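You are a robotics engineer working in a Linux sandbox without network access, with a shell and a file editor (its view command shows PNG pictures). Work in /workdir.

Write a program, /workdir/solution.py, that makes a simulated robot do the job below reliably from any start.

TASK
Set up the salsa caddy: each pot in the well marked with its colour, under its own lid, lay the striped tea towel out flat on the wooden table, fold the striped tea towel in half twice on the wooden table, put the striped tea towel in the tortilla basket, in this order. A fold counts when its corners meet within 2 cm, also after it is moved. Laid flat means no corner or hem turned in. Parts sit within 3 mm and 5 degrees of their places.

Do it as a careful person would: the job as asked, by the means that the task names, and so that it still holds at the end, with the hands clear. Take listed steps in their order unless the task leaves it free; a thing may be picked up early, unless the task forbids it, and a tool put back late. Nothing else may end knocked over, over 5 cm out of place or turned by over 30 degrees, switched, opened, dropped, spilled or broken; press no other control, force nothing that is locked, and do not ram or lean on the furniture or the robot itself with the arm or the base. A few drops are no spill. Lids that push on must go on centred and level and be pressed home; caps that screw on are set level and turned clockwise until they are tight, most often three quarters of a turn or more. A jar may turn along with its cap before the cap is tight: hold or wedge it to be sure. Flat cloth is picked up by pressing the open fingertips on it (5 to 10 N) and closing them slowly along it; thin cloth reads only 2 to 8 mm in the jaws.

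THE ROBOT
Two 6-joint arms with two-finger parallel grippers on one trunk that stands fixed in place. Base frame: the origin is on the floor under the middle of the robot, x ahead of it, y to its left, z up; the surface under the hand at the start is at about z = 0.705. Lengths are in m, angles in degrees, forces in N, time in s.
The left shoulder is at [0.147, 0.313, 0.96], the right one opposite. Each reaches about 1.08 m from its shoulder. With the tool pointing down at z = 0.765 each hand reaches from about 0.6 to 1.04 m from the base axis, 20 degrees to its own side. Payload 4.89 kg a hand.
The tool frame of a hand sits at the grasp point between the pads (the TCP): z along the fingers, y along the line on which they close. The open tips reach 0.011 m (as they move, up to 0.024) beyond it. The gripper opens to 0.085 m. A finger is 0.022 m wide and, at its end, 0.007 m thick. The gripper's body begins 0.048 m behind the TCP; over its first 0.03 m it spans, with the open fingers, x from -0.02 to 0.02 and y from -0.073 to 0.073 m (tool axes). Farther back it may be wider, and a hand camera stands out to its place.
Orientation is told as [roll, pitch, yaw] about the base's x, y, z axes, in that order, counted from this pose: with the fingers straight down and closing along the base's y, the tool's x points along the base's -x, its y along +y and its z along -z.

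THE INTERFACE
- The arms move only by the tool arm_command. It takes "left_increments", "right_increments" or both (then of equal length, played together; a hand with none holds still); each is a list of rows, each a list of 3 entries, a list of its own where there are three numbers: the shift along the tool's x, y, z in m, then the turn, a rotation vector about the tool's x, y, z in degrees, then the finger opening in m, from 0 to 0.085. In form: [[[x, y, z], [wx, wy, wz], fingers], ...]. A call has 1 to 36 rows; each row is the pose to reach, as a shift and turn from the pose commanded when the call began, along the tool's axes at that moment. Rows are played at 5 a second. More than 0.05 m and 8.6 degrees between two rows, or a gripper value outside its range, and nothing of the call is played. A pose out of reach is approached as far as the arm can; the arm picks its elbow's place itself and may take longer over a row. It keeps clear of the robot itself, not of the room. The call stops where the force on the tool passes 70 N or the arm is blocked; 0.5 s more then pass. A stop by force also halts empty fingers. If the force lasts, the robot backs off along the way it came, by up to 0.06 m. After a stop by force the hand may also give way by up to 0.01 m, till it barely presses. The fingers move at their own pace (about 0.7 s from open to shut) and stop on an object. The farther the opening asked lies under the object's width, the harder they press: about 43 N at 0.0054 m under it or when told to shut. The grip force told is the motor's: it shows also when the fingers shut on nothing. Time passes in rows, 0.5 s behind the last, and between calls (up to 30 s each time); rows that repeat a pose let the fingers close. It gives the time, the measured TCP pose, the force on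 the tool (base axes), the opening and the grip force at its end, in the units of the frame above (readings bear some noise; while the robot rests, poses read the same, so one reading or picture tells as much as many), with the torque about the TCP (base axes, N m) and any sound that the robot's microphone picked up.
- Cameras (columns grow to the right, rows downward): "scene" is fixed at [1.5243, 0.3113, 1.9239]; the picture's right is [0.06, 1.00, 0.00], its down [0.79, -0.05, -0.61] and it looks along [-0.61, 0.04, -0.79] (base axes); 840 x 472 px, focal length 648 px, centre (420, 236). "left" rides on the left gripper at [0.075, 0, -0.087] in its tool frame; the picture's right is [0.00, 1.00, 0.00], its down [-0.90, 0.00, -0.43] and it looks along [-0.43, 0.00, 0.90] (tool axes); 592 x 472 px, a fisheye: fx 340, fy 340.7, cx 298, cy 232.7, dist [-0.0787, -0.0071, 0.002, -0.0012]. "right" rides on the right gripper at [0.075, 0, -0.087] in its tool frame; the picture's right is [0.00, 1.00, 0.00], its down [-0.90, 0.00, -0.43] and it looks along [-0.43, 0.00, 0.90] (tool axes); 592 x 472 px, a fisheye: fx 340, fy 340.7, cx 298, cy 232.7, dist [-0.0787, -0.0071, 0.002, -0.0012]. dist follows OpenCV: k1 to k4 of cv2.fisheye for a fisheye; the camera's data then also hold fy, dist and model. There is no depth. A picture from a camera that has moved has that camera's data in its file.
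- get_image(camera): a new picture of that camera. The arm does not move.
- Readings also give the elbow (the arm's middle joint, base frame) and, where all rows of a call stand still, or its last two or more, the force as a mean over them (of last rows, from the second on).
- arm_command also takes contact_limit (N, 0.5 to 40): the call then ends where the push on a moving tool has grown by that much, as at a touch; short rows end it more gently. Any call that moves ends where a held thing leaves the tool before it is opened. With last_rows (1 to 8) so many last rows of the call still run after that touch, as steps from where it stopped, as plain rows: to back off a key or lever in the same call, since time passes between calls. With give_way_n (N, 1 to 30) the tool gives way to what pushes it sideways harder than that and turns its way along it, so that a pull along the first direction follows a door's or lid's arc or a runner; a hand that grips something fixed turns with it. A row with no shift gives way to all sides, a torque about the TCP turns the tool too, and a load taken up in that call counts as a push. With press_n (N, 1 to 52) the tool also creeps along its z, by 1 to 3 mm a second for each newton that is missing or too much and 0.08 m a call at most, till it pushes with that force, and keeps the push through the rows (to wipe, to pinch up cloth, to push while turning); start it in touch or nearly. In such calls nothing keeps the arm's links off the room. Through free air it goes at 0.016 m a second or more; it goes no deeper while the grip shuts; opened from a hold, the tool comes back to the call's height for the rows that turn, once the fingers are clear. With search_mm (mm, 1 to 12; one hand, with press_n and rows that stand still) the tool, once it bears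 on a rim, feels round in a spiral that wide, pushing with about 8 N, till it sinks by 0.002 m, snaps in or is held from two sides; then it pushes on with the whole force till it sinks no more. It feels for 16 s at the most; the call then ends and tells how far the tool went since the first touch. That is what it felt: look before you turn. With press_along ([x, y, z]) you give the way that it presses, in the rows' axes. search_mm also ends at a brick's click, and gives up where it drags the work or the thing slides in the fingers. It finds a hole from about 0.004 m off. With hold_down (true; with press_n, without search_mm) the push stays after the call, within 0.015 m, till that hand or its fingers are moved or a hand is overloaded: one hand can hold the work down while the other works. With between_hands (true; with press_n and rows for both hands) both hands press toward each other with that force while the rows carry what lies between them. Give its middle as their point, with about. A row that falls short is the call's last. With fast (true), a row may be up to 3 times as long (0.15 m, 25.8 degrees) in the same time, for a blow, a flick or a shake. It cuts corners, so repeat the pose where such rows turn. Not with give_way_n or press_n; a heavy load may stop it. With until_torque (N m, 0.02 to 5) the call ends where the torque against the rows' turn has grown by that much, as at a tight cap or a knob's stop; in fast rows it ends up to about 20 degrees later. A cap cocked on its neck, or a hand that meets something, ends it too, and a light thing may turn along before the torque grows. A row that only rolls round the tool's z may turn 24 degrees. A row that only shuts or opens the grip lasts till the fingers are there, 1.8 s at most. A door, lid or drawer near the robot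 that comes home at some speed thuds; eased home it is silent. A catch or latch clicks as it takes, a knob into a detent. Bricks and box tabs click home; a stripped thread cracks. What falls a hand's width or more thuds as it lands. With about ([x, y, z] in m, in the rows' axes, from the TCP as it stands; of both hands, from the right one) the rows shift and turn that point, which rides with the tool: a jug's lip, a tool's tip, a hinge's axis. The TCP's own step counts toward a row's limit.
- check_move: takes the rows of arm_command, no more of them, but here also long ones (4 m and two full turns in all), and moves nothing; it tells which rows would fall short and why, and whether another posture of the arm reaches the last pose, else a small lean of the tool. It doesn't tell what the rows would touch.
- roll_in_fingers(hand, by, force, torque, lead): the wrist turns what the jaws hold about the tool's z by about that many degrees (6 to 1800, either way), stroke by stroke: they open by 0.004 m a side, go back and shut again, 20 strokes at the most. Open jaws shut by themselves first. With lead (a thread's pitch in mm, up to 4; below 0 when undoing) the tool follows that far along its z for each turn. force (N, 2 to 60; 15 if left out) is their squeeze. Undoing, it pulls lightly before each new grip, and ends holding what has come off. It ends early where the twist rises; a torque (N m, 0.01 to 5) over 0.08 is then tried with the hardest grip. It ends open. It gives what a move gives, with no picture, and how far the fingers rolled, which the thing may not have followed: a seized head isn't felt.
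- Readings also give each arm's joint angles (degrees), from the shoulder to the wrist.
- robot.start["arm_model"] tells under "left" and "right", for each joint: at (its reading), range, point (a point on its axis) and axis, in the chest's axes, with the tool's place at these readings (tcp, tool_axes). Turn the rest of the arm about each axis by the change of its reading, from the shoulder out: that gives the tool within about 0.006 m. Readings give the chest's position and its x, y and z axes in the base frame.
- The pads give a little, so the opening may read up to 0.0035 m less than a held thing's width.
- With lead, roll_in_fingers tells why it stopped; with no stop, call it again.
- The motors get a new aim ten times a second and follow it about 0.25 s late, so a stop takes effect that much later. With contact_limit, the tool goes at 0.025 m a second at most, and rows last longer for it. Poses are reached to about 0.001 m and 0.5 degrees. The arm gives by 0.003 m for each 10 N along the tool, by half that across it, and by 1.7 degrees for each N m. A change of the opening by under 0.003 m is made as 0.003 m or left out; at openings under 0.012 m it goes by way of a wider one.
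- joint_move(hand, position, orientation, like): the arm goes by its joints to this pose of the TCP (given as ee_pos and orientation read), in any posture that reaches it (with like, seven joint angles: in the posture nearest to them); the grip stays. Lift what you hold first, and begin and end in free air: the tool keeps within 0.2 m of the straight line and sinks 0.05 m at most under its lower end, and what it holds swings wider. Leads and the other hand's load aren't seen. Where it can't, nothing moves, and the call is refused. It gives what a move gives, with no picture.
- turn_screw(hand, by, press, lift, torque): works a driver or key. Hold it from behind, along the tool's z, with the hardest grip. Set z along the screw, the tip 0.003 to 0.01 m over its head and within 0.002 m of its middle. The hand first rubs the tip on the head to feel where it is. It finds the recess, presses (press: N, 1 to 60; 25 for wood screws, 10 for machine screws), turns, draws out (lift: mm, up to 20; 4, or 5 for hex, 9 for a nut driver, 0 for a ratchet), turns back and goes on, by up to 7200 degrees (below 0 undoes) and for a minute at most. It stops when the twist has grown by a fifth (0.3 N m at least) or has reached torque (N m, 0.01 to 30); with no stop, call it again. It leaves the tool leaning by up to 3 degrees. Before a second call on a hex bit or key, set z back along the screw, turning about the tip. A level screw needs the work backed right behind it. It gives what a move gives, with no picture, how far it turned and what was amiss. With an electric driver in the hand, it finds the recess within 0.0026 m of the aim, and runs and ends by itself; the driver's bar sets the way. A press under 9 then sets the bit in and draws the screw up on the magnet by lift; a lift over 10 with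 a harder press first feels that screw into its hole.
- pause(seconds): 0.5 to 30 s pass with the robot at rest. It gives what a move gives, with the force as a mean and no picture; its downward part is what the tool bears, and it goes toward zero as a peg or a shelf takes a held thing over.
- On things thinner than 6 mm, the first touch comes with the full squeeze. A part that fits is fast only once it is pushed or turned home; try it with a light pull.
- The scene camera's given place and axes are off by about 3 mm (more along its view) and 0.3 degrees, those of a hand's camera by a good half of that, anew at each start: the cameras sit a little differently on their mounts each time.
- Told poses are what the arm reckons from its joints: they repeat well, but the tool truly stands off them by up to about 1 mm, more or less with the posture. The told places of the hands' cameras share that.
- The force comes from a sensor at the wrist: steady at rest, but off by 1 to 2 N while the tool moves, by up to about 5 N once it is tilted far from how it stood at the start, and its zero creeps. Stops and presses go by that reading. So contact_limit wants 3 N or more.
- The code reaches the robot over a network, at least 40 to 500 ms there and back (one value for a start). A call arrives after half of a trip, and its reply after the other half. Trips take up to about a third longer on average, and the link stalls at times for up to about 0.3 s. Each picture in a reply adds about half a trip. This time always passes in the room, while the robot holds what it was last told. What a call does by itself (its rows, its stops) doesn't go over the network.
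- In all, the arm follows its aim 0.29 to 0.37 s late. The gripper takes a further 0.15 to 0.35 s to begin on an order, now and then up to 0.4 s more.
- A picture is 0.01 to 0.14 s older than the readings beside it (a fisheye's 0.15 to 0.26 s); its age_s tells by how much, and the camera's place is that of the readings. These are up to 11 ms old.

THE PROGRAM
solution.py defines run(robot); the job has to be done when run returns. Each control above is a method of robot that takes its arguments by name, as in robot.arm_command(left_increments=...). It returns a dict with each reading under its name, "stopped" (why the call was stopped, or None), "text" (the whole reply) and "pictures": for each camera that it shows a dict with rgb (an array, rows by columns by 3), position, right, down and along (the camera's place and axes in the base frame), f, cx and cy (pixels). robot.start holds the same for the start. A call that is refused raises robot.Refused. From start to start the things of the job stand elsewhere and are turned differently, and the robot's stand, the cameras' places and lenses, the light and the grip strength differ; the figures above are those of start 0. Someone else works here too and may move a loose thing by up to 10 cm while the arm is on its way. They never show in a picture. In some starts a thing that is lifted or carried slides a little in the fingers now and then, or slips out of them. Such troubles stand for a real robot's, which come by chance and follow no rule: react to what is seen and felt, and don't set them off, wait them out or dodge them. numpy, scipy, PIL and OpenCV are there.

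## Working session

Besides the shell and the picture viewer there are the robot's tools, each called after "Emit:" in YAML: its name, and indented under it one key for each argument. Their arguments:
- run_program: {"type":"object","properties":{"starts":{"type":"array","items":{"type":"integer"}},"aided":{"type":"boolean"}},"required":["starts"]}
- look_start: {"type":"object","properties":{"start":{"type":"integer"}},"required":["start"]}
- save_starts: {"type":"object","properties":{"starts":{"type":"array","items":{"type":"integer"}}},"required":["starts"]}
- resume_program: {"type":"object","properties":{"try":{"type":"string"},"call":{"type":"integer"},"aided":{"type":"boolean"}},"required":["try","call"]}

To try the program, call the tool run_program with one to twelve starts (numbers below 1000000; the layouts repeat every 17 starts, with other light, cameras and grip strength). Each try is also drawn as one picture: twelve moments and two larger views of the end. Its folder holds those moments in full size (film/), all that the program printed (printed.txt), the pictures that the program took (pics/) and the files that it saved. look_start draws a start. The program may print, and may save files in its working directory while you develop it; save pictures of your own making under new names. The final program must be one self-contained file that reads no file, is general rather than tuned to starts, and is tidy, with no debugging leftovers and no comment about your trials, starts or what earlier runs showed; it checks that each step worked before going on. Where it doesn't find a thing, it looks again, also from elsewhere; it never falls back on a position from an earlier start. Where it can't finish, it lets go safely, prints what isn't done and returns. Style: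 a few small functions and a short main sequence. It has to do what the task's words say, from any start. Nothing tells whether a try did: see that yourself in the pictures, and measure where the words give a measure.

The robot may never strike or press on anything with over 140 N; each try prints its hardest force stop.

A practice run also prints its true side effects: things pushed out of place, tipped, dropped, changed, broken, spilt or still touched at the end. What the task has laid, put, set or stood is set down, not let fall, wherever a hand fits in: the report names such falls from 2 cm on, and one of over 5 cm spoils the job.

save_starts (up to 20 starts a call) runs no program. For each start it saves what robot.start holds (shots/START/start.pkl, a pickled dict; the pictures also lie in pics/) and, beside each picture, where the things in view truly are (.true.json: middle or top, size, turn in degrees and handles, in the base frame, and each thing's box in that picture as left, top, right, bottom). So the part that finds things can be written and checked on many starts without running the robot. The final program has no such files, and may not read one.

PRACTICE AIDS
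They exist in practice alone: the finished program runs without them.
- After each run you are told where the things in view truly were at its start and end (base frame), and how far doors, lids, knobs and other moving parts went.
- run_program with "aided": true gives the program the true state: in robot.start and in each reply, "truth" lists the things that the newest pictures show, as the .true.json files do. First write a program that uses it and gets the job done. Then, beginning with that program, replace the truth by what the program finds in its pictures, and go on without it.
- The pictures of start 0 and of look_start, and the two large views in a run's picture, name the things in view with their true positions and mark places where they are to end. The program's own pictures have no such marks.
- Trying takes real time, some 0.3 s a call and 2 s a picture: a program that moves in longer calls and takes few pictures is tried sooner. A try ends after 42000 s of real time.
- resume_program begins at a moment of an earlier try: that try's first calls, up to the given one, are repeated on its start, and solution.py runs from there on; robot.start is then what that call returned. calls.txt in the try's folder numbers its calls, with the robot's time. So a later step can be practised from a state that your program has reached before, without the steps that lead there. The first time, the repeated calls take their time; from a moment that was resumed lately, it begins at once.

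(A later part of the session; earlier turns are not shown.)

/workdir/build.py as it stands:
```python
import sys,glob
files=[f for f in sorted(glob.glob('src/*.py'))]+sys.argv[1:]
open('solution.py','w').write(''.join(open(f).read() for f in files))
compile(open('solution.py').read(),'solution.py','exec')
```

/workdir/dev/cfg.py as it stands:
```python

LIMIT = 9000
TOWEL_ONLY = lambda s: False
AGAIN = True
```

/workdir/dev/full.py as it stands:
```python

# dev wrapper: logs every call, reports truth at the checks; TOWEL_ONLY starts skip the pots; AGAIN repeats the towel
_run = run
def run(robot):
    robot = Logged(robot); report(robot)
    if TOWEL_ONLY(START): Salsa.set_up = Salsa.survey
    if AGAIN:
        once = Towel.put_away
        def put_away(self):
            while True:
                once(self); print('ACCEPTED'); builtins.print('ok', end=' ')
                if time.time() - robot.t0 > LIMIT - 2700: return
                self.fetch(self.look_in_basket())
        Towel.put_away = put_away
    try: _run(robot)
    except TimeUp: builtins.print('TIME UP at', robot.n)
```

```bash
cd /workdir; cat src/60_towel.py
```

```text
# ---------------------------------------------------------------- handling the towel

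PINCH, TOUCH = 0.04, TABLE + 0.026          # the opening for a pinch; the TCP's height with the fingertips on the table
OTHER = {'left': 'right', 'right': 'left'}
Fold = namedtuple('Fold', 'before opening lean rest tilt bend leave')
Fold.__doc__ = """The towel's size before; the far hand's opening and its lean away from the near one; where the hands set
the fold down, from the middle of the table's edge, and how tilted; how far they bend its crest back, so that it stays
standing; where they then go, ahead and up."""
FOLDS = (Fold(np.array([WIDE, LONG]), opening=PINCH, lean=0, rest=(0.245, 0), tilt=0, bend=0, leave=(0.035, 0.008)),
         Fold(np.array([LONG / 2, WIDE]), opening=0.048, lean=12, rest=(0.19, -0.03), tilt=12, bend=35, leave=(0.008, 0.048)))
PATIENCE = 2200                             # seconds on the robot's clock after which nothing is begun anew
PACKET = np.array([WIDE / 2, LONG / 2])


def at_both_ends(fold, half, *poses, opening=None):
    """Waypoints for the hands at the ends of a fold, from poses (middle, height, heading, tilt) of it."""
    return {hand: [To(at(xy + side * half * ray(angle), TOUCH + rise), angle, opening,
                      chain([0, tilt, 0], max(side, 0) * fold.lean * at(ray(angle + 90), 0)))
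                   for xy, rise, angle, tilt in poses] for hand, side in SIDE.items()}


class Towel:
    """Works on the towel in the room between the table's edge, the caddy and the basket."""

    def __init__(self, arms, caddy):
        wells = np.array(list(caddy.wells.values()))
        self.arms, self.holding, self.crest, self.top_hem = arms, set(), None, None
        self.edge, self.y = wells[:, 0].mean() - 0.14, wells[:, 1].min() - 0.33
        self.edge = self.find_edge()
        self.basket = self.find_basket(np.array([self.edge + 0.46, self.y + 0.07]))
        self.home = self.basket.middle

    # looking

    def aside(self, hand):
        return To(at((self.edge + 0.12, self.y + 0.42 * SIDE[hand]), 1.08), 0, OPEN)

    def view(self, xy, z=TABLE + 0.455, yaw=0):
        self.arms.move({'left': [To(at(xy, z), yaw, OPEN)], 'right': [self.aside('right')]})
        return self.arms.picture('left')

    def room(self):
        return Grid((self.edge, self.edge + 0.36), (self.y - 0.275, self.y + 0.275), 0.002)

    def look(self):
        """The towel on the table; it is fetched there if it lies in the basket."""
        for shift in ((0, 0), (0, 0), (0.05, 0.1), (0.05, -0.1)):
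            cloth = Cloth(self.view(np.add((self.edge + 0.175, self.y), shift)), self.room())
            if cloth.area > 0.008:
                return cloth
            self.fetch(self.look_in_basket())
        raise GiveUp('the towel is not to be seen')

    def look_in_basket(self):
        middle = self.basket.middle
        return Cloth(self.view((min(middle[0] + 0.01, 0.83), middle[1]), TABLE + 0.3), Grid.around(middle, 0.2, 0.002), TABLE + 0.008)

    def look_closely(self):
        """The whole of the folded towel."""
        cloth = self.look()
        return Cloth(self.view(cloth.box().middle + (0.02, 0), TABLE + 0.3), self.room()).whole()

    def find_edge(self):
        for shift in (0, -0.08, 0.08):
            edge = find_table_edge(self.view((self.edge + 0.175 + shift, self.y)))
            if edge:
                return edge + 0.004
        raise GiveUp("the table's edge is not to be seen")

    def find_basket(self, near):
        for shift in ((0, 0), (-0.05, 0.15), (-0.05, -0.15)):
            basket = find_basket(self.view(near + shift - (0.04, 0), TABLE + 0.345), near + shift)
            if basket:
                return basket._replace(middle=basket.middle + 0.002)
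        raise GiveUp('the tortilla basket is not to be seen')

    # moving the basket

    def slide_basket(self, goal):
        """Take the basket by its left wall and slide it to a place, square to the table's edge."""
        arms, wall = self.arms, (BASKET[1] + 0.006) / 2
        for _ in range(5):
            middle, angle, _ = self.basket
            print('BASKET', r3(middle - goal), angle)
            if np.linalg.norm(middle - goal) < 0.012 and abs(angle) < 4:
                return
            grasp, end = at(middle + wall * ray(angle + 90), TABLE + 0.04), at(goal + (0, wall), TABLE + 0.04)
            lean = max(np.linalg.norm(lean_to_reach('left', position + 0.1 * UP)) for position in (grasp, end))
            arms.move({'left': [To(grasp + rise * UP, angle, 0.045, lean * at(ray(angle - 90), 0)) for rise in (0.1, 0.03)]})
            if not arms.move({'left': [arms.toward('left', grasp)]}, step=0.005, contact_limit=5):
                arms.move({'left': [To(opening=0.002)]})
                if 0.003 < arms.opening('left') < 0.02:
                    arms.move({'left': [To(end, 0, lean=(0, -lean, 0))]}, step=0.012)
                    middle = goal
                arms.move({'left': [To(opening=0.03)]})
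            arms.move({'left': [arms.above('left', 0.08)]})
            self.basket = self.find_basket(middle)
        raise GiveUp('the tortilla basket cannot be moved')

    def make_room(self):
        """Ease the basket back from its own place as far as the flat towel needs."""
        self.slide_basket(self.home + (np.clip(self.edge + 0.495 - self.home[0], 0, 0.035), 0))

    # taking hold, carrying and letting go

    def holds(self, hand):
        return self.arms.opening(hand) > 0.0002

    def carry(self, ways, step=0.035):
        if self.arms.move(ways, step) or not all(map(self.holds, self.holding)):
            raise Lost

    def hover(self, spots):
        """Bring the hands to just above {hand: waypoint}; those that come from afar come from higher up."""
        afar = any(np.linalg.norm(self.arms.position(hand)[:2] - spot.position[:2]) > 0.05 for hand, spot in spots.items())
        self.carry({hand: [spot._replace(position=at(spot.position, TOUCH + rise), opening=spot.opening or PINCH)
                           for rise in (0.13, 0.04)[not afar:]] for hand, spot in spots.items()}, 0.045)

    def gather(self, spots, draw=0.0, force=6):
        """Shut the jaws on cloth at {hand: waypoint}; meanwhile the hands may draw inward, so that the inner fingers stay put."""
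        arms = self.arms
        self.hover(spots)
        arms.move({hand: [arms.above(hand, -0.048)] for hand in spots}, step=0.005, contact_limit=4)
        if max(arms.position(hand)[2] for hand in spots) < TOUCH + 0.022:
            arms.move({hand: [To(), To()] for hand in spots}, press_n=force)
            arms.move({hand: [aim._replace(position=aim.position - share * draw * SIDE[hand] * at(ray(aim.yaw + 90), 0),
                                           opening=aim.opening + share * (0.012 - aim.opening)) for share in (1 / 3, 2 / 3, 1)]
                       for hand, aim in arms.aim.items() if hand in spots}, step=0.004, press_n=force)
            arms.move({hand: [arms.above(hand, 0.003)._replace(opening=0)] for hand in spots})

    def pinch(self, spots, draw=0.0, force=6):
        """Gather cloth and lift it a little; tells whether each of the hands holds some."""
        arms = self.arms
        self.gather(spots, draw, force)
        arms.move({hand: [arms.above(hand, 0.03)] for hand in spots}, step=0.015)
        self.holding |= {hand for hand in spots if self.holds(hand) and arms.aim[hand].opening == 0}
        return self.holding >= set(spots)

    def abreast(self, span, *way, opening=None):
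        """Waypoints (distance from the table's edge, height) for both hands, side by side."""
        return {hand: [To(at((max(self.edge + x, 0.31), self.y + span / 2 * side), TOUCH + rise), 0, opening) for x, rise in way]
                for hand, side in SIDE.items()}

    def stretch(self, height, most):
        """Hold the towel up between the hands and part them till it is taut; gives the span."""
        def span():
            return np.linalg.norm(self.arms.position('left') - self.arms.position('right'))
        self.carry(self.abreast(np.clip(span() - 0.015, 0.17, most), (0.18, height)))
        self.arms.move(self.abreast(most, (0.18, height)), step=0.005, contact_limit=3)
        if not all(map(self.holds, SIDE)):
            raise Lost
        print('   SPAN', r3(span() - 0.004))
        return span() - 0.004

    def spread(self, span, way, x):
        """Draw the stretched towel down onto the table. The pinched ends land moving inward, so that no tip
        gets under them, and the opening fingers stroke them out again."""
        self.carry(self.abreast(span, *way, (x, 0.025)), 0.03)
        self.carry(self.abreast(span - 0.04, (x + np.copysign(0.02, way[-1][0] - x), 0.002)), 0.008)
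        self.arms.move({hand: [To()] + out for hand, out in self.abreast(span + PINCH + 0.012, (x, 0.002), opening=PINCH).items()},
                       step=0.006, press_n=3)
        self.rise()

    def rise(self):
        self.arms.move({hand: [self.arms.above(hand, 0.09)] for hand in self.holding})
        self.holding = set()

    def let_go(self, hands):
        arms = self.arms
        for hand in hands:
            arms.move({hand: [To(opening=PINCH), arms.above(hand, max(0.9 - arms.position(hand)[2], 0)), self.aside(hand)]})
        self.holding -= set(hands)

    def put_down(self):
        """Lay whatever is still held down in the middle of the room and let go."""
        arms = self.arms
        self.holding = set(filter(self.holds, self.holding))
        self.let_go(sorted(set(SIDE) - self.holding))
        if self.holding:
            way = ((0.1, 1.0), (0.17, TOUCH + 0.015)) if len(self.holding) == 2 else ((-0.08, 1.15), (0.17, TOUCH + 0.015))
            arms.move({hand: [To(at((self.edge + 0.16, self.y + y * SIDE[hand]), z), 0) for y, z in way] for hand in self.holding})
            arms.move({hand: [To(opening=PINCH)] for hand in self.holding})
            self.rise()

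    def fetch(self, cloth):
        """Bring the towel from the basket back onto the table."""
        if cloth.area > 0.004:
            if self.pinch({'left': To(cloth.pinch_spot(self.basket.middle, [90], 0.008)[0], 0)}):
                self.arms.move({'left': [To(at(self.basket.middle, TABLE + 0.42))]})
            self.put_down()

    # laying it out flat

    def take_tip(self, cloth, tip, hand, attempt):
        """Pinch along the stripes or across them: a slanting pinch would crease the corner into a dog-ear."""
        angles = wrap(cloth.stripes(tip.point + 0.03 * tip.inward) + np.array([0, 90]), 180, heading(tip.inward))
        yaws = sorted(wrap(angles + 90 * SIDE[hand]), key=abs)
        yaws = [wrap(yaws[0], 180) if abs(yaws[0]) > 130 else yaws[0]] + [yaw for yaw in yaws[1:] if abs(yaw) < 110]
        xy, angle = cloth.pinch_spot(tip.point + 0.033 * tip.inward, np.add(yaws, 90), 0.004 + 0.003 * attempt)
        return self.pinch({hand: To(xy, angle - 90)}, force=6 + attempt)

    def take_tail(self, holder):
        """Let the towel hang from one hand, trail its lowest corner over the table and take that with the other hand.
        Where it hangs short, it is trailed once more and lower."""
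        hand, side, arms = OTHER[holder], SIDE[holder], self.arms
        start, path = np.array([self.edge + 0.08, self.y - 0.13 * side]), np.array([0.17, 0.35 * side])
        for way in (((0.3, 0.36), (0.75, 0.34), (1, 0.22)), ((0.1, 0.22), (0.45, 0.16), (0.8, 0.14), (0.95, 0.08))):
            self.carry({holder: [arms.above(holder, 0.15), To(at(start, TOUCH + 0.53), 0), To(), To()], hand: [self.aside(hand)]}, 0.045)
            self.carry({holder: [To(at(start + share * path, TOUCH + rise)) for share, rise in way]}, 0.03)
            for attempt in range(3):
                self.carry({hand: [To(at(start + (0.1, 0.03 * side), TABLE + 0.32), 0, OPEN)]}, 0.045)
                cloth = Cloth(arms.picture(hand), self.room())
                tip = cloth.area > 0.003 and min(cloth.tips(), key=lambda tip: unit(path) @ tip.point + 0.01 * np.clip(tip.flaw, 1, 3))
                print('   TAIL', tip and r3([np.linalg.norm(tip.point - arms.position(holder)[:2]), tip.flaw], 2))
                if not tip or np.linalg.norm(tip.point - arms.position(holder)[:2]) < 0.2:
                    break
                if self.take_tip(cloth, tip, hand, attempt):
                    return
            self.carry({hand: [self.aside(hand)]}, 0.045)
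        raise Lost

    def open_up(self, cloth, attempt):
        """Stretch the towel between opposite corners and lay it down, which brings a long hem to the top.
        A short span shows that the first hand has missed its corner, so that hand takes the new tail."""
        folded = any(map(cloth.whole().measures, (FOLDS[1].before, PACKET)))
        tips = sorted(cloth.tips(), key=lambda tip: tip.point.sum() if folded else np.clip(tip.flaw, 1, 2) + 3 * tip.bulk)
        tip = tips[attempt // 2 % len(tips)]
        holder = 'right' if tip.point[1] < cloth.points[:, 1].mean() else 'left'
        self.arms.move({OTHER[holder]: [self.aside(OTHER[holder])]})
        if not self.take_tip(cloth, tip, holder, attempt % 2):
            raise Lost
        self.take_tail(holder)
        span = self.stretch(0.31, 0.45)
        if span < 0.39:
            self.let_go([holder])
            self.take_tail(OTHER[holder])
            span = self.stretch(0.31, 0.45)
        self.spread(span, [(0.4, 0.3)], 0.07)

    def lay_by_hem(self, hem):
        """Lift the towel by the ends of a long hem and draw it onto the table again, the same face up."""
        if not self.pinch({hand: To(getattr(hem, hand), heading(hem.left - hem.right) - 90) for hand in SIDE}, draw=0.017):
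            raise Lost
        high = WIDE + 0.032
        span = self.stretch(high, LONG - 0.06)
        if hem.side > 0:
            self.spread(span, [(-0.04, high), (-0.04, high - 0.14)], WIDE - 0.006)
        else:
            self.spread(span, [(WIDE + 0.142, high)], 0.048)

    def stroke_out(self, cloth, corner):
        """Push a turned-in corner outward with the closed fingertips."""
        outward = unit(np.sign(corner - cloth.box().middle)) @ [ray(cloth.box().angle), ray(cloth.box().angle + 90)]
        hand = 'left' if outward[1] > 0 else 'right'
        start, yaw = corner - 0.07 * outward, wrap(heading(outward) - 90, 180)
        self.carry({hand: [To(at(start, TOUCH + rise), yaw, 0) for rise in (0.13, 0.005)], OTHER[hand]: [self.aside(OTHER[hand])]})
        self.arms.move({hand: [To(at(corner, TOUCH + 0.003))]}, step=0.005, contact_limit=5)
        self.arms.move({hand: [self.arms.above(hand, 0.09)]})

    def flatten(self):
        """Lay the towel by a long hem till it is flat; open it up where no such hem shows or that does not help."""
        passes, failures, share = 0, 0, 0
        while self.arms.now['t'] < PATIENCE:
            cloth = self.look()
            whole = cloth.whole()
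            print('LOOK', r3([whole.area / LONG / WIDE, whole.unevenness()], 2), r3([c.flaw for c in whole.corners()], 1), r3(whole.box().size))
            if whole.unevenness() < 1:
                return whole
            ears, hems, before, share = whole.dog_ears(), cloth.long_hems(), share, whole.area / LONG / WIDE
            stalled = passes > 7 or failures > 1 or passes and not failures and share < min(before + 0.05, 0.88)
            try:
                if ears and passes in (3, 6):
                    print('DO stroke', len(ears))
                    for corner in ears:
                        self.stroke_out(whole, corner)
                    passes += 1
                elif hems and not stalled:
                    hem = hems[(failures + (passes == 5)) % len(hems)]
                    print('DO hem', hem.side)
                    self.lay_by_hem(hem)
                    passes += 1
                else:
                    print('DO open')
                    passes = 0
                    self.open_up(cloth, failures)
                failures = 0
            except Lost:
                print('LOST')
                failures += 1
                self.put_down()
        raise GiveUp('the towel does not lie flat')

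    # folding and stowing

    def bare_hem(self, cloth):
        """A pinch mostly takes only the upper of two hems. Then draw that one back from the middle and smooth it out again.
        Gives the places on the lower one and on the first fold at which to lift the towel."""
        arms, (hem, spine), white = self.arms, cloth.halving_line((0, 0.013)), cloth.white_side()
        way, yaw = unit(spine - hem), heading(spine - hem)
        self.top_hem = WHITE_HEM if white[1] > 0 else 0
        print('   WHITE', r3(white))

        def on_middle(picture, point, inset):
            return find_step(picture, point + inset * way, white, 0.0045) - inset * way - 0.0015 * white

        def middle_of_hem(inset):
            picture = arms.picture('right')
            return on_middle(picture, find_step(picture, hem, way, 0.02), inset)

        self.hover({'right': To(hem + 0.02 * way, yaw, 0.032),
                    'left': To(spine, yaw, FOLDS[1].opening, FOLDS[1].lean * at(ray(yaw + 90), 0))})
        spine, hem = on_middle(arms.picture('left'), spine, -0.01), middle_of_hem(0.016)
        self.gather({'right': To(hem + 0.02 * way, yaw, 0.032)}, force=5)
        print('TOP', arms.opening('right'), r3(hem, 4), r3(spine, 4))
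        if not self.holds('right'):
            raise Lost
        if arms.opening('right') > 0.0034:
            self.holding = {'right'}
            return hem + 0.02 * way, spine
        arms.move({'right': [arms.above('right', 0.008), To(at(hem + 0.048 * way, TOUCH + 0.012))]}, step=0.005)
        hem = middle_of_hem(0.007)
        print('BOTTOM', r3(hem, 4))
        arms.move({'right': [To(at(hem + 0.047 * way, TOUCH + rise)) for rise in (0.012, 0.005)]}, step=0.005)
        arms.move({'right': [To(), To()]}, press_n=5)
        arms.move({'right': [To(opening=opening) for opening in (0.01, 0.026, 0.026)]}, press_n=5)
        arms.move({'right': [arms.above('right', 0.035)]})
        return hem + 0.0005 * way, spine

    def fold(self, line, fold):
        """Lift the towel by both ends of its middle line, so that the halves hang together. Turn it square to the
        table's edge and draw it over that onto the table again, the fold ahead."""
        arms, (near, far) = self.arms, line
        middle, start, half = (near + far) / 2, heading(far - near), np.linalg.norm(far - near) / 2
        openings = {'right': PINCH, 'left': fold.opening}
        for shift in (0, 0.003, 0.006):
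            spots = at_both_ends(fold, half, (middle + shift * ray(start), 0, start, 0))
            held = self.pinch({hand: spots[hand][0]._replace(opening=openings[hand]) for hand in SIDE if hand not in self.holding})
            print('GRIP', 1 + (fold is FOLDS[1]), arms.opening('right'), arms.opening('left'))
            if held:
                break
        else:
            raise Lost
        half = np.linalg.norm((arms.position('left') - arms.position('right'))[:2]) / 2
        high, rest = fold.before[1] / 2 + 0.035, np.add((self.edge, self.y), fold.rest)
        back = np.array([max(self.edge - 0.05, 0.3), rest[1]])
        aloft = [(middle + (back - middle) * share, high, start + (90 - start) * share, 0) for share in np.linspace(0, 1, 5)]
        self.carry(at_both_ends(fold, half - 0.0015, *aloft, (back, 0.07, 90, 0)), 0.025)
        down, bent = (rest, 0.008, 90, fold.tilt), (rest - (0.0004 * fold.bend, 0), 0.007, 90, fold.tilt - fold.bend)
        self.carry(at_both_ends(fold, half - 0.0005, ((self.edge + 0.03, rest[1]), 0.03, 90, 0), (rest - (0.025, 0), 0.025, 90, fold.tilt),
                                down, *[bent, bent, down] * bool(fold.bend)), 0.02)
        arms.move({hand: [To(opening=0.02)] for hand in SIDE})
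        arms.move(at_both_ends(fold, half, (rest + (fold.leave[0], 0), fold.leave[1], 90, fold.tilt)), step=0.012)
        self.rise()
        self.crest = rest, half

    def fold_and_check(self, cloth, fold, after):
        """Make a fold, again if the pinch failed, and check the shape that it leaves."""
        for _ in range(3):
            try:
                self.fold(cloth.halving_line((0.016, 0.016)) if fold is FOLDS[0] else self.bare_hem(cloth), fold)
            except Lost:
                print('LOST IN FOLD')
                self.put_down()
            cloth = self.look_closely()
            print('FOLDED', 1 + (fold is FOLDS[1]), r3(cloth.box().size), r3(cloth.area / cloth.box().size.prod(), 2))
            if cloth.measures(after, 0.013):
                return cloth
            if not cloth.measures(fold.before):
                break
        raise Lost

    def check_corners(self, cloth):
        """Look at the four corners of the folded towel from the side as well, and make sure that they meet."""
        aslant = To(at(corners_of(cloth.box())[0] + (0.03, -0.02), TABLE + 0.12), 90, OPEN, (12, 0, 0))
        self.arms.move({'right': [aslant._replace(position=aslant.position + 0.1 * UP), aslant], 'left': [self.aside('left')]})
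        gap = cloth.whole(layered=True).corner_gap(self.arms.picture('right'), self.top_hem)
        print('GAP', r3(gap))
        if gap > 0.017:
            raise Lost

    def take_again(self):
        """Take the ends of the last fold, which still stand up, by their faces. The fingers ahead do most of the closing."""
        arms, fold, (rest, half) = self.arms, FOLDS[1], self.crest

        def free_hands(ahead, rise, opening):
            ways = at_both_ends(fold, half, (rest + (ahead, 0), rise, 90, fold.tilt), opening=opening)
            return {hand: way for hand, way in ways.items() if hand not in self.holding}

        self.carry(free_hands(0.012, 0.12, 0.045), 0.045)
        for rise in (0.005, 0.002):
            self.carry(free_hands(0.012, 0.035, 0.045))
            arms.move(free_hands(0.012, rise, 0.045), step=0.005, contact_limit=6)
            arms.move(free_hands(-0.002, rise, 0), step=0.004)
            self.holding = set(filter(self.holds, SIDE))
            print('AGAIN', rise, arms.opening('right'), arms.opening('left'))
            if len(self.holding) == 2:
                return
        raise Lost

    def stow(self):
        """Bring the basket up behind the folded towel, lift the fold over the rim and draw the rest in after it."""
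        rest, half = self.crest
        self.slide_basket(rest + (0.173, 0))
        self.take_again()
        way = ((-0.16, 0.085, 0), (-0.07, 0.1, 0), (0.015, 0.085, -12), (0.045, 0.05, -17), (0.062, 0.014, -17))
        self.carry(at_both_ends(FOLDS[1], half - 0.0025, *[((self.basket.middle[0] + x, rest[1]), rise, 90, tilt) for x, rise, tilt in way]), 0.018)
        self.arms.move({hand: [To(opening=0.02)] for hand in SIDE})
        self.rise()
        cloth = self.look_in_basket().whole()
        print('FOLDED', 3, cloth.area and (r3(cloth.box().size), r3(cloth.area / cloth.box().size.prod(), 2), r3(cloth.box().middle - self.basket.middle)))
        if not cloth.measures(PACKET) or np.linalg.norm(cloth.box().middle - self.basket.middle) > 0.035:
            raise Lost
        self.check_corners(cloth)

    def put_away(self):
        """Fold the flat towel twice and stow it; begin again from the flat towel whenever that goes wrong."""
        self.make_room()
        while self.arms.now['t'] < PATIENCE:
            try:
                cloth = self.fold_and_check(self.flatten(), FOLDS[0], FOLDS[1].before)
                self.check_corners(self.fold_and_check(cloth, FOLDS[1], PACKET))
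                self.stow()
                return self.slide_basket(self.home)
            except Lost:
                print('LOST FOLD')
                self.put_down()
                self.make_room()
        raise GiveUp('the towel is not folded and in the basket')
```

```bash
cd /workdir; cat src/30_ware.py src/40_salsa.py; python3 build.py dev/log.py dev/cfg.py dev/gaps.py dev/full.py; tail -5 solution.py
```

```text
# ---------------------------------------------------------------- seeing the caddy, pots and lids

TABLE = 0.705
COLOURS = ('red', 'yellow', 'green')
CADDY_TOP, WELL_SPACING, LABEL_TO_WELL = TABLE + 0.024, 0.07, 0.0425
SEAT = {'pot': TABLE + 0.036, 'lid': TABLE + 0.068}                # height of the middle when in place
OUTER = {'pot': ((-0.024, 0.0265), (0.024, 0.027)),                 # rings: (height above the middle, radius)
         'seated pot': ((-0.012, 0.0267), (0.024, 0.027)),
         'lid': ((-0.0145, 0.0228), (-0.0078, 0.027), (-0.0068, 0.027), (0.0145, 0.0075)),
         'seated lid': ((-0.044, 0.0267), (-0.0068, 0.027), (0.0145, 0.0075))}
INNER = {'pot': ((0.024, 0.0235),), 'seated pot': ((0.024, 0.0235),), 'well': ((0.0, 0.0272),)}
AROUND = ray(np.arange(0, 360, 6)).T
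Ware = namedtuple('Ware', 'kind colour middle axis')
Caddy = namedtuple('Caddy', 'wells across')


def tint(rgb, colour):
    """How strongly pixels show a colour; about 0 for wood and white, 0.3 and more for the glazes."""
    r, g, b = np.moveaxis(ndimage.gaussian_filter(rgb, (0.7, 0.7, 0)), -1, 0)
    strength = {'red': r - g - 1.5 * np.abs(g - b), 'green': 1.3 * np.minimum(g - r, g - b),
                'yellow': g - b - np.maximum(0.8 * (r - g), 3 * (g - r))}[colour]
    return np.clip(strength / (np.maximum(r, g) + 12), 0, 0.4)


def label_score(strength):
    """Where a raster of 2 mm cells shows a label: coloured at both ends, plain for some way before it."""
    patch = cv2.blur(strength, (5, 7))
    before = np.maximum(np.roll(cv2.blur(strength, (25, 5)), 7, 0), 1.5 * np.roll(cv2.blur(strength, (25, 15)), 20, 0))
    ends = patch - np.maximum(before, 0.7 * np.roll(patch, -7, 0))
    return (np.roll(ends, 10, 1) + np.roll(ends, -10, 1)) / 2 - np.abs(np.roll(ends, 10, 1) - np.roll(ends, -10, 1)) / 4


def find_caddy(picture, near, half):
    """The middle of each colour's well and the direction from its label to it, from the row of labels."""
    grid, best = Grid.around((0, 0), half, 0.002), (0.135, None)
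    for angle in range(-36, 37, 4):
        xy = near + grid.xy @ np.array([ray(angle), ray(angle + 90)])
        rgb, seen = sample(picture, np.dstack([xy, np.full(xy.shape[:2], CADDY_TOP)]))
        bars = [label_score(tint(rgb, colour) * seen) * np.roll(seen, 10, 0) for colour in COLOURS]
        for places in permutations((-1, 0, 1)):
            score = np.cbrt(np.prod([np.roll(bar, -35 * place, 1).clip(0) for bar, place in zip(bars, places)], 0))
            if score.max() > best[0]:
                middle = xy[np.unravel_index(score.argmax(), score.shape)] + LABEL_TO_WELL * ray(angle)
                wells = middle + WELL_SPACING * np.outer(places, ray(angle + 90))
                best = score.max(), Caddy(dict(zip(COLOURS, wells)), ray(angle))
    return best[1]


def contour(picture, ware, rings):
    """For each direction, the farthest point that some of a thing's rings cover on the table's level."""
    circle = np.c_[AROUND, np.zeros(len(AROUND))] @ turn(lean_between(UP, ware.axis)).T
    points = onto_level(picture, np.vstack([ware.middle + height * ware.axis + radius * circle for height, radius in rings]), TABLE)
    return points[np.argmax(points @ AROUND.T, 0)]


def find_edges(picture, points, reach, colour=None):
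    """Along each direction from a contour, where a colour (or else the dark) ends, and whether it does."""
    step = 0.5 * np.linalg.norm(at(points.mean(0), TABLE) - picture['position']) / picture['f']
    offsets = step * np.arange(-int(reach / step) - 6, int(reach / step) + 7)
    xy = points[:, None] + offsets[:, None] * AROUND[:, None]
    rgb = sample(picture, np.dstack([xy, np.full(xy.shape[:2], TABLE)]))[0]
    if colour:
        strength = tint(rgb, colour)
        strength = np.clip((strength - np.median(strength[:, -1]) - 0.02) / 0.1, 0, 1)
        score = np.linalg.norm(rgb[:, 3:-7] - rgb[:, 7:-3], axis=-1) * (strength[:, :-10] - strength[:, 10:])
    else:
        score = 100 * np.log(rgb[:, 7:-3].sum(-1) / rgb[:, 3:-7].sum(-1))
    return xy[np.arange(len(xy)), 5 + score.argmax(1)], score.max(1) > 8


def fit(ware, picture, shift=(0.01, 0.01, 0.005), tilt=20.0, reaches=(0.014, 0.009, 0.005, 0.0025)):
    """The pose that suits a picture best, and the share of its contours that the picture confirms."""
    basis = turn(lean_between(UP, ware.axis))
    shapes = [(rings, colour) for rings, colour in ((OUTER.get(ware.kind), ware.colour), (INNER.get(ware.kind), None)) if rings]

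    def posed(x):
        return ware._replace(middle=ware.middle + x[:3] * shift, axis=basis @ turn([x[3] * tilt, x[4] * tilt, 0]) @ UP)

    def misses(x):
        return np.concatenate([np.sum((xy - contour(picture, posed(x), rings)) * AROUND, 1)[found]
                               for (rings, _), (xy, found) in zip(shapes, edges)])

    x = np.zeros(5)
    for reach in reaches:
        edges = [find_edges(picture, contour(picture, posed(x), rings), reach, colour) for rings, colour in shapes]
        x = least_squares(lambda y: np.r_[np.arctan(misses(y - 1) * 3 / reach), y - 1], x + 1, max_nfev=15, xtol=1e-3).x - 1
    return posed(x), np.sum(np.abs(misses(x)) < 0.0012) / len(AROUND) / len(shapes)


def hollow(brightness):
    dark, bright = np.percentile(brightness, (5, 85))
    return dark < 0.65 * bright


def fit_resting(ware, picture):
    """Like fit, but a thing counts as upright unless a tilt suits the picture clearly better."""
    upright, tilted = fit(ware, picture, tilt=0), fit(ware, picture)
    return tilted if tilted[1] > upright[1] + 0.04 else upright


def find_ware(picture, near, half, kind, colour, caddy):
    """The pot or lid of a colour about a place, or None."""
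    grid, z = Grid.around(near, half, 0.002), TABLE + {'pot': 0.031, 'lid': 0.022}[kind]
    rgb, seen = sample(picture, grid.points(z))
    strength = tint(rgb, colour) * seen
    label = grid.xy - onto_level(picture, at(caddy.wells[colour] - LABEL_TO_WELL * caddy.across, CADDY_TOP), z)
    strength[(np.abs(label @ caddy.across) < 0.012) & (np.linalg.norm(label, axis=-1) < 0.03)] = 0
    score = grid.blur(strength, 0.013) - grid.blur(np.minimum(strength, 0.2), 0.05)
    found = [(None, 0.5)]
    for _ in range(3):
        if score.max() < 0.1:
            break
        distance = np.linalg.norm(grid.xy - grid.xy[np.unravel_index(score.argmax(), score.shape)], axis=-1)
        body = biggest((distance < 0.055) & (strength > 0.6 * np.percentile(strength[distance < 0.02], 70)), distance < 0.02)
        if hollow(rgb.max(-1)[body]) == (kind == 'pot'):
            middle = at(grid.xy[body].mean(0), z)
            raised = at(onto_level(picture, middle, SEAT[kind]), SEAT[kind])
            on_caddy = min(np.linalg.norm(raised[:2] - well) for well in caddy.wells.values()) < 0.025
            found.append(fit_resting(Ware(kind, colour, raised if on_caddy else middle, UP), picture))
        score[(distance < 0.04) | body] = 0
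    return max(found, key=lambda pair: pair[1])[0]


def shown_in_place(picture, caddy, kind, colour):
    """Whether a picture shows the open pot, or the pot under its lid, in the well of its colour."""
    seat = at(caddy.wells[colour], SEAT[kind])
    ware, share = fit(Ware('seated ' + kind, colour, seat, UP), picture, (0.004, 0.004, 0.004), 0, (0.009, 0.005, 0.003))
    top = at(ware.middle, SEAT['lid'] - 0.008) + np.arange(0.01, 0.026, 0.001)[:, None, None] * np.c_[AROUND, 0 * AROUND[:, 0]]
    print('   shown', kind, colour, r3(ware.middle - seat), r3(share, 2), hollow(sample(picture, top)[0].max(-1)))
    return (share > 0.42 and np.linalg.norm(ware.middle[:2] - seat[:2]) < 0.006
            and hollow(sample(picture, top)[0].max(-1)) == (kind == 'pot'))


# ---------------------------------------------------------------- setting up the caddy

Grip = namedtuple('Grip', 'height before shut width carry foot')
GRIPS = {'pot': Grip(height=0.021, before=OPEN, shut=0.048, width=0.0535, carry=TABLE + 0.125, foot=0.012),
         'lid': Grip(height=0.026, before=0.05, shut=0.008, width=0.016, carry=TABLE + 0.135, foot=0.0065)}
SPOTS = ((0, 0), (0.12, 0), (0, -0.2), (0, 0.2), (-0.12, 0), (0.25, -0.15), (0.25, 0.15))


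class Salsa:
    """The left hand puts the pots into their wells and the lids onto their pots."""

    def __init__(self, arms):
        self.arms, self.caddy, self.seated, self.origin = arms, None, set(), None

    def move(self, *way, **options):
        return self.arms.move({'left': way}, **options)

    def look(self, xy, z=TABLE + 0.345):
        self.move(To(at(xy + (0.095, 0), z), 0))
        return self.arms.picture('left')

    def survey(self):
        """Find the caddy afresh; gives the picture."""
        near = np.mean(list(self.caddy.wells.values()), 0) if self.caddy else np.array([0.48, 0.58])
        for spot in SPOTS:
            picture = self.look(near + spot)
            self.caddy = find_caddy(picture, near + spot, 0.26)
            if self.caddy:
                middle = np.mean(list(self.caddy.wells.values()), 0)
                return picture if np.linalg.norm(middle - near - spot) < 0.04 else self.survey()
        raise GiveUp('the salsa caddy is not to be seen')

    def search(self, picture, kind, colour, attempt):
        """Find a loose pot or lid, and the yaw that keeps the fingers farthest from the other things."""
        near = np.mean(list(self.caddy.wells.values()), 0)
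        for spot in np.roll(SPOTS, -(attempt // 2), 0):
            picture = self.look(near + spot) if any(spot) else picture
            ware = find_ware(picture, near + spot + (0.1, 0), 0.3, kind, colour, self.caddy)
            if ware:
                others = [find_ware(picture, ware.middle, 0.14, 'pot', other, self.caddy) for other in COLOURS
                          if (kind, colour) != ('pot', other)]
                return ware, free_yaw(ware, [other.middle[:2] for other in others if other])
        raise GiveUp(f'the {colour} {kind} is not to be seen')

    def look_closely(self, ware, yaw):
        """The thing as it stands now; where it glares, it is looked at from another side."""
        for side in (yaw, yaw - np.copysign(90, yaw)):
            self.move(To(at(ware.middle, ware.middle[2] + 0.125), side, OPEN))
            found = find_ware(self.arms.picture('left'), ware.middle, 0.07, ware.kind, ware.colour, self.caddy)
            if found:
                return found
        return None

    def pick(self, ware, yaw):
        """Look closely, take the thing along its axis and lift it; tells whether it is held."""
        grip = GRIPS[ware.kind]
        ware = self.look_closely(ware, yaw)
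        if not ware:
            return False
        self.origin = grasp = ware.middle + grip.height * ware.axis
        self.move(To(grasp + 0.045 * ware.axis, yaw, grip.before, lean_between(UP, ware.axis)))
        if not self.move(self.arms.toward('left', grasp), step=0.005, contact_limit=6):
            self.move(To(opening=grip.shut))
        if abs(self.arms.opening('left') - grip.width) > 0.004 or self.arms.aim['left'].opening > grip.width:
            self.withdraw(grip.before)
            return False
        return not self.move(self.arms.above('left', 0.02), To(at(grasp, grip.carry)), step=0.03)

    def withdraw(self, opening):
        self.move(To(opening=opening))
        self.move(self.arms.above('left', 0.07), To(opening=OPEN))

    def aim(self, kind, colour):
        """See the held thing and its place in one picture; gives the waypoint that would seat it."""
        arms, grip = self.arms, GRIPS[kind]
        yaw = heading(self.caddy.across) + np.copysign(90, arms.aim['left'].yaw)
        well = self.caddy.wells[colour]
        if self.move(To(at(well + 0.075 * ray(yaw), grip.carry), yaw), step=0.03):
            return None
        picture, tcp = arms.picture('left'), arms.position('left')
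        held, _ = fit(Ware(kind, colour, tcp - grip.height * UP, UP), picture, (0.004, 0.004, 0.005), 8, (0.02, 0.012, 0.007, 0.004))
        place = Ware('well', None, at(well, CADDY_TOP), UP) if kind == 'pot' else Ware('seated pot', colour, at(well, SEAT['pot']), UP)
        seen, share = fit(place, picture, (0.005, 0.005, 0.005), 0, (0.012, 0.008, 0.005, 0.003))
        print('   aim', r3(held.middle - tcp, 4), r3(held.axis), r3(seen.middle - place.middle, 4), r3(share, 2))
        if share < 0.65:
            return None
        lean = lean_between(held.axis, UP) * (held.axis[2] < np.cos(np.radians(2)))
        return To(at(well, SEAT[kind]) + seen.middle - place.middle - turn(lean) @ (held.middle - tcp), yaw, None, lean)

    def insert(self, goal, kind):
        """Lower the held thing and press it home; where it lands on the rim, step away from the point that bears."""
        arms, foot, seat = self.arms, GRIPS[kind].foot, goal.position
        self.move(goal._replace(position=at(seat, arms.position('left')[2])), goal._replace(position=seat + (foot + 0.005) * UP), step=0.025)
        for _ in range(8):
            self.move(arms.toward('left', seat - 0.005 * UP), step=0.002, contact_limit=4)
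            touch, force, moment = arms.position('left'), arms.force('left'), arms.moment('left')
            self.move(arms.above('left', -0.003), To())
            push, torque = arms.force('left') - force, arms.moment('left') - moment
            print('   insert', r3(touch - goal.position, 4), r3(push, 1), r3(torque))
            if not self.holds(kind):
                return False
            if touch[2] - seat[2] < foot / 2 - 0.0002 and push[2] > 2:
                return True
            if push[2] > 2:
                seat = at(touch - 0.0008 * unit(np.cross(UP, torque) - 0.045 * push * (1, 1, 0)), seat[2])
                self.move(arms.above('left', 0.006), arms.toward('left', at(seat, touch[2] + 0.002)), step=0.006)
        self.move(To(at(seat, GRIPS[kind].carry)))
        return False

    def holds(self, kind):
        return abs(self.arms.opening('left') - GRIPS[kind].width) < 0.004

    def place(self, kind, colour):
        """Seat the held thing, or else set it back where it stood."""
        try:
            for attempt in range(4):
                if attempt:
                    self.survey()
                goal = self.aim(kind, colour)
                if goal and self.holds(kind) and self.insert(goal, kind):
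                    self.seated.add((kind, colour))
                if (kind, colour) in self.seated or not self.holds(kind):
                    break
        finally:
            if (kind, colour) not in self.seated and self.holds(kind):
                self.move(To(at(self.origin, GRIPS[kind].carry)))
                self.move(To(self.origin - 0.012 * UP), step=0.005, contact_limit=4)
            self.withdraw(GRIPS[kind].width + 0.016)

    def set_up(self):
        attempts = Counter()
        while True:
            picture = self.survey()
            for colour in COLOURS:
                kind = 'lid' if ('lid', colour) in self.seated else 'pot'
                if (kind, colour) in self.seated and not shown_in_place(picture, self.caddy, kind, colour):
                    self.seated.discard((kind, colour))
            missing = [thing for thing in product(SEAT, COLOURS) if thing not in self.seated]
            print('MISSING', missing)
            if not missing:
                return
            kind, colour = missing[0]
            if attempts[kind, colour] == 7:
                raise GiveUp(f'the {colour} {kind} does not go into its place')
            if self.pick(*self.search(picture, kind, colour, attempts[kind, colour])):
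                self.place(kind, colour)
            attempts[kind, colour] += 1


def free_yaw(ware, obstacles):
    """The yaw at which the open fingers keep clear of obstacles and close along the thing's tilt, if any."""
    def merit(yaw):
        fingers = ware.middle[:2] + np.outer((0.048, -0.048), ray(yaw + 90))
        room = min([0.06] + [np.linalg.norm(fingers - xy, axis=1).min() for xy in obstacles])
        return room + 0.03 * abs(ware.axis[:2] @ ray(yaw + 90)) - 0.00001 * abs(yaw)
    return max(range(-90, 91, 15), key=merit)
                if time.time() - robot.t0 > LIMIT - 2700: return
                self.fetch(self.look_in_basket())
        Towel.put_away = put_away
    try: _run(robot)
    except TimeUp: builtins.print('TIME UP at', robot.n)
```

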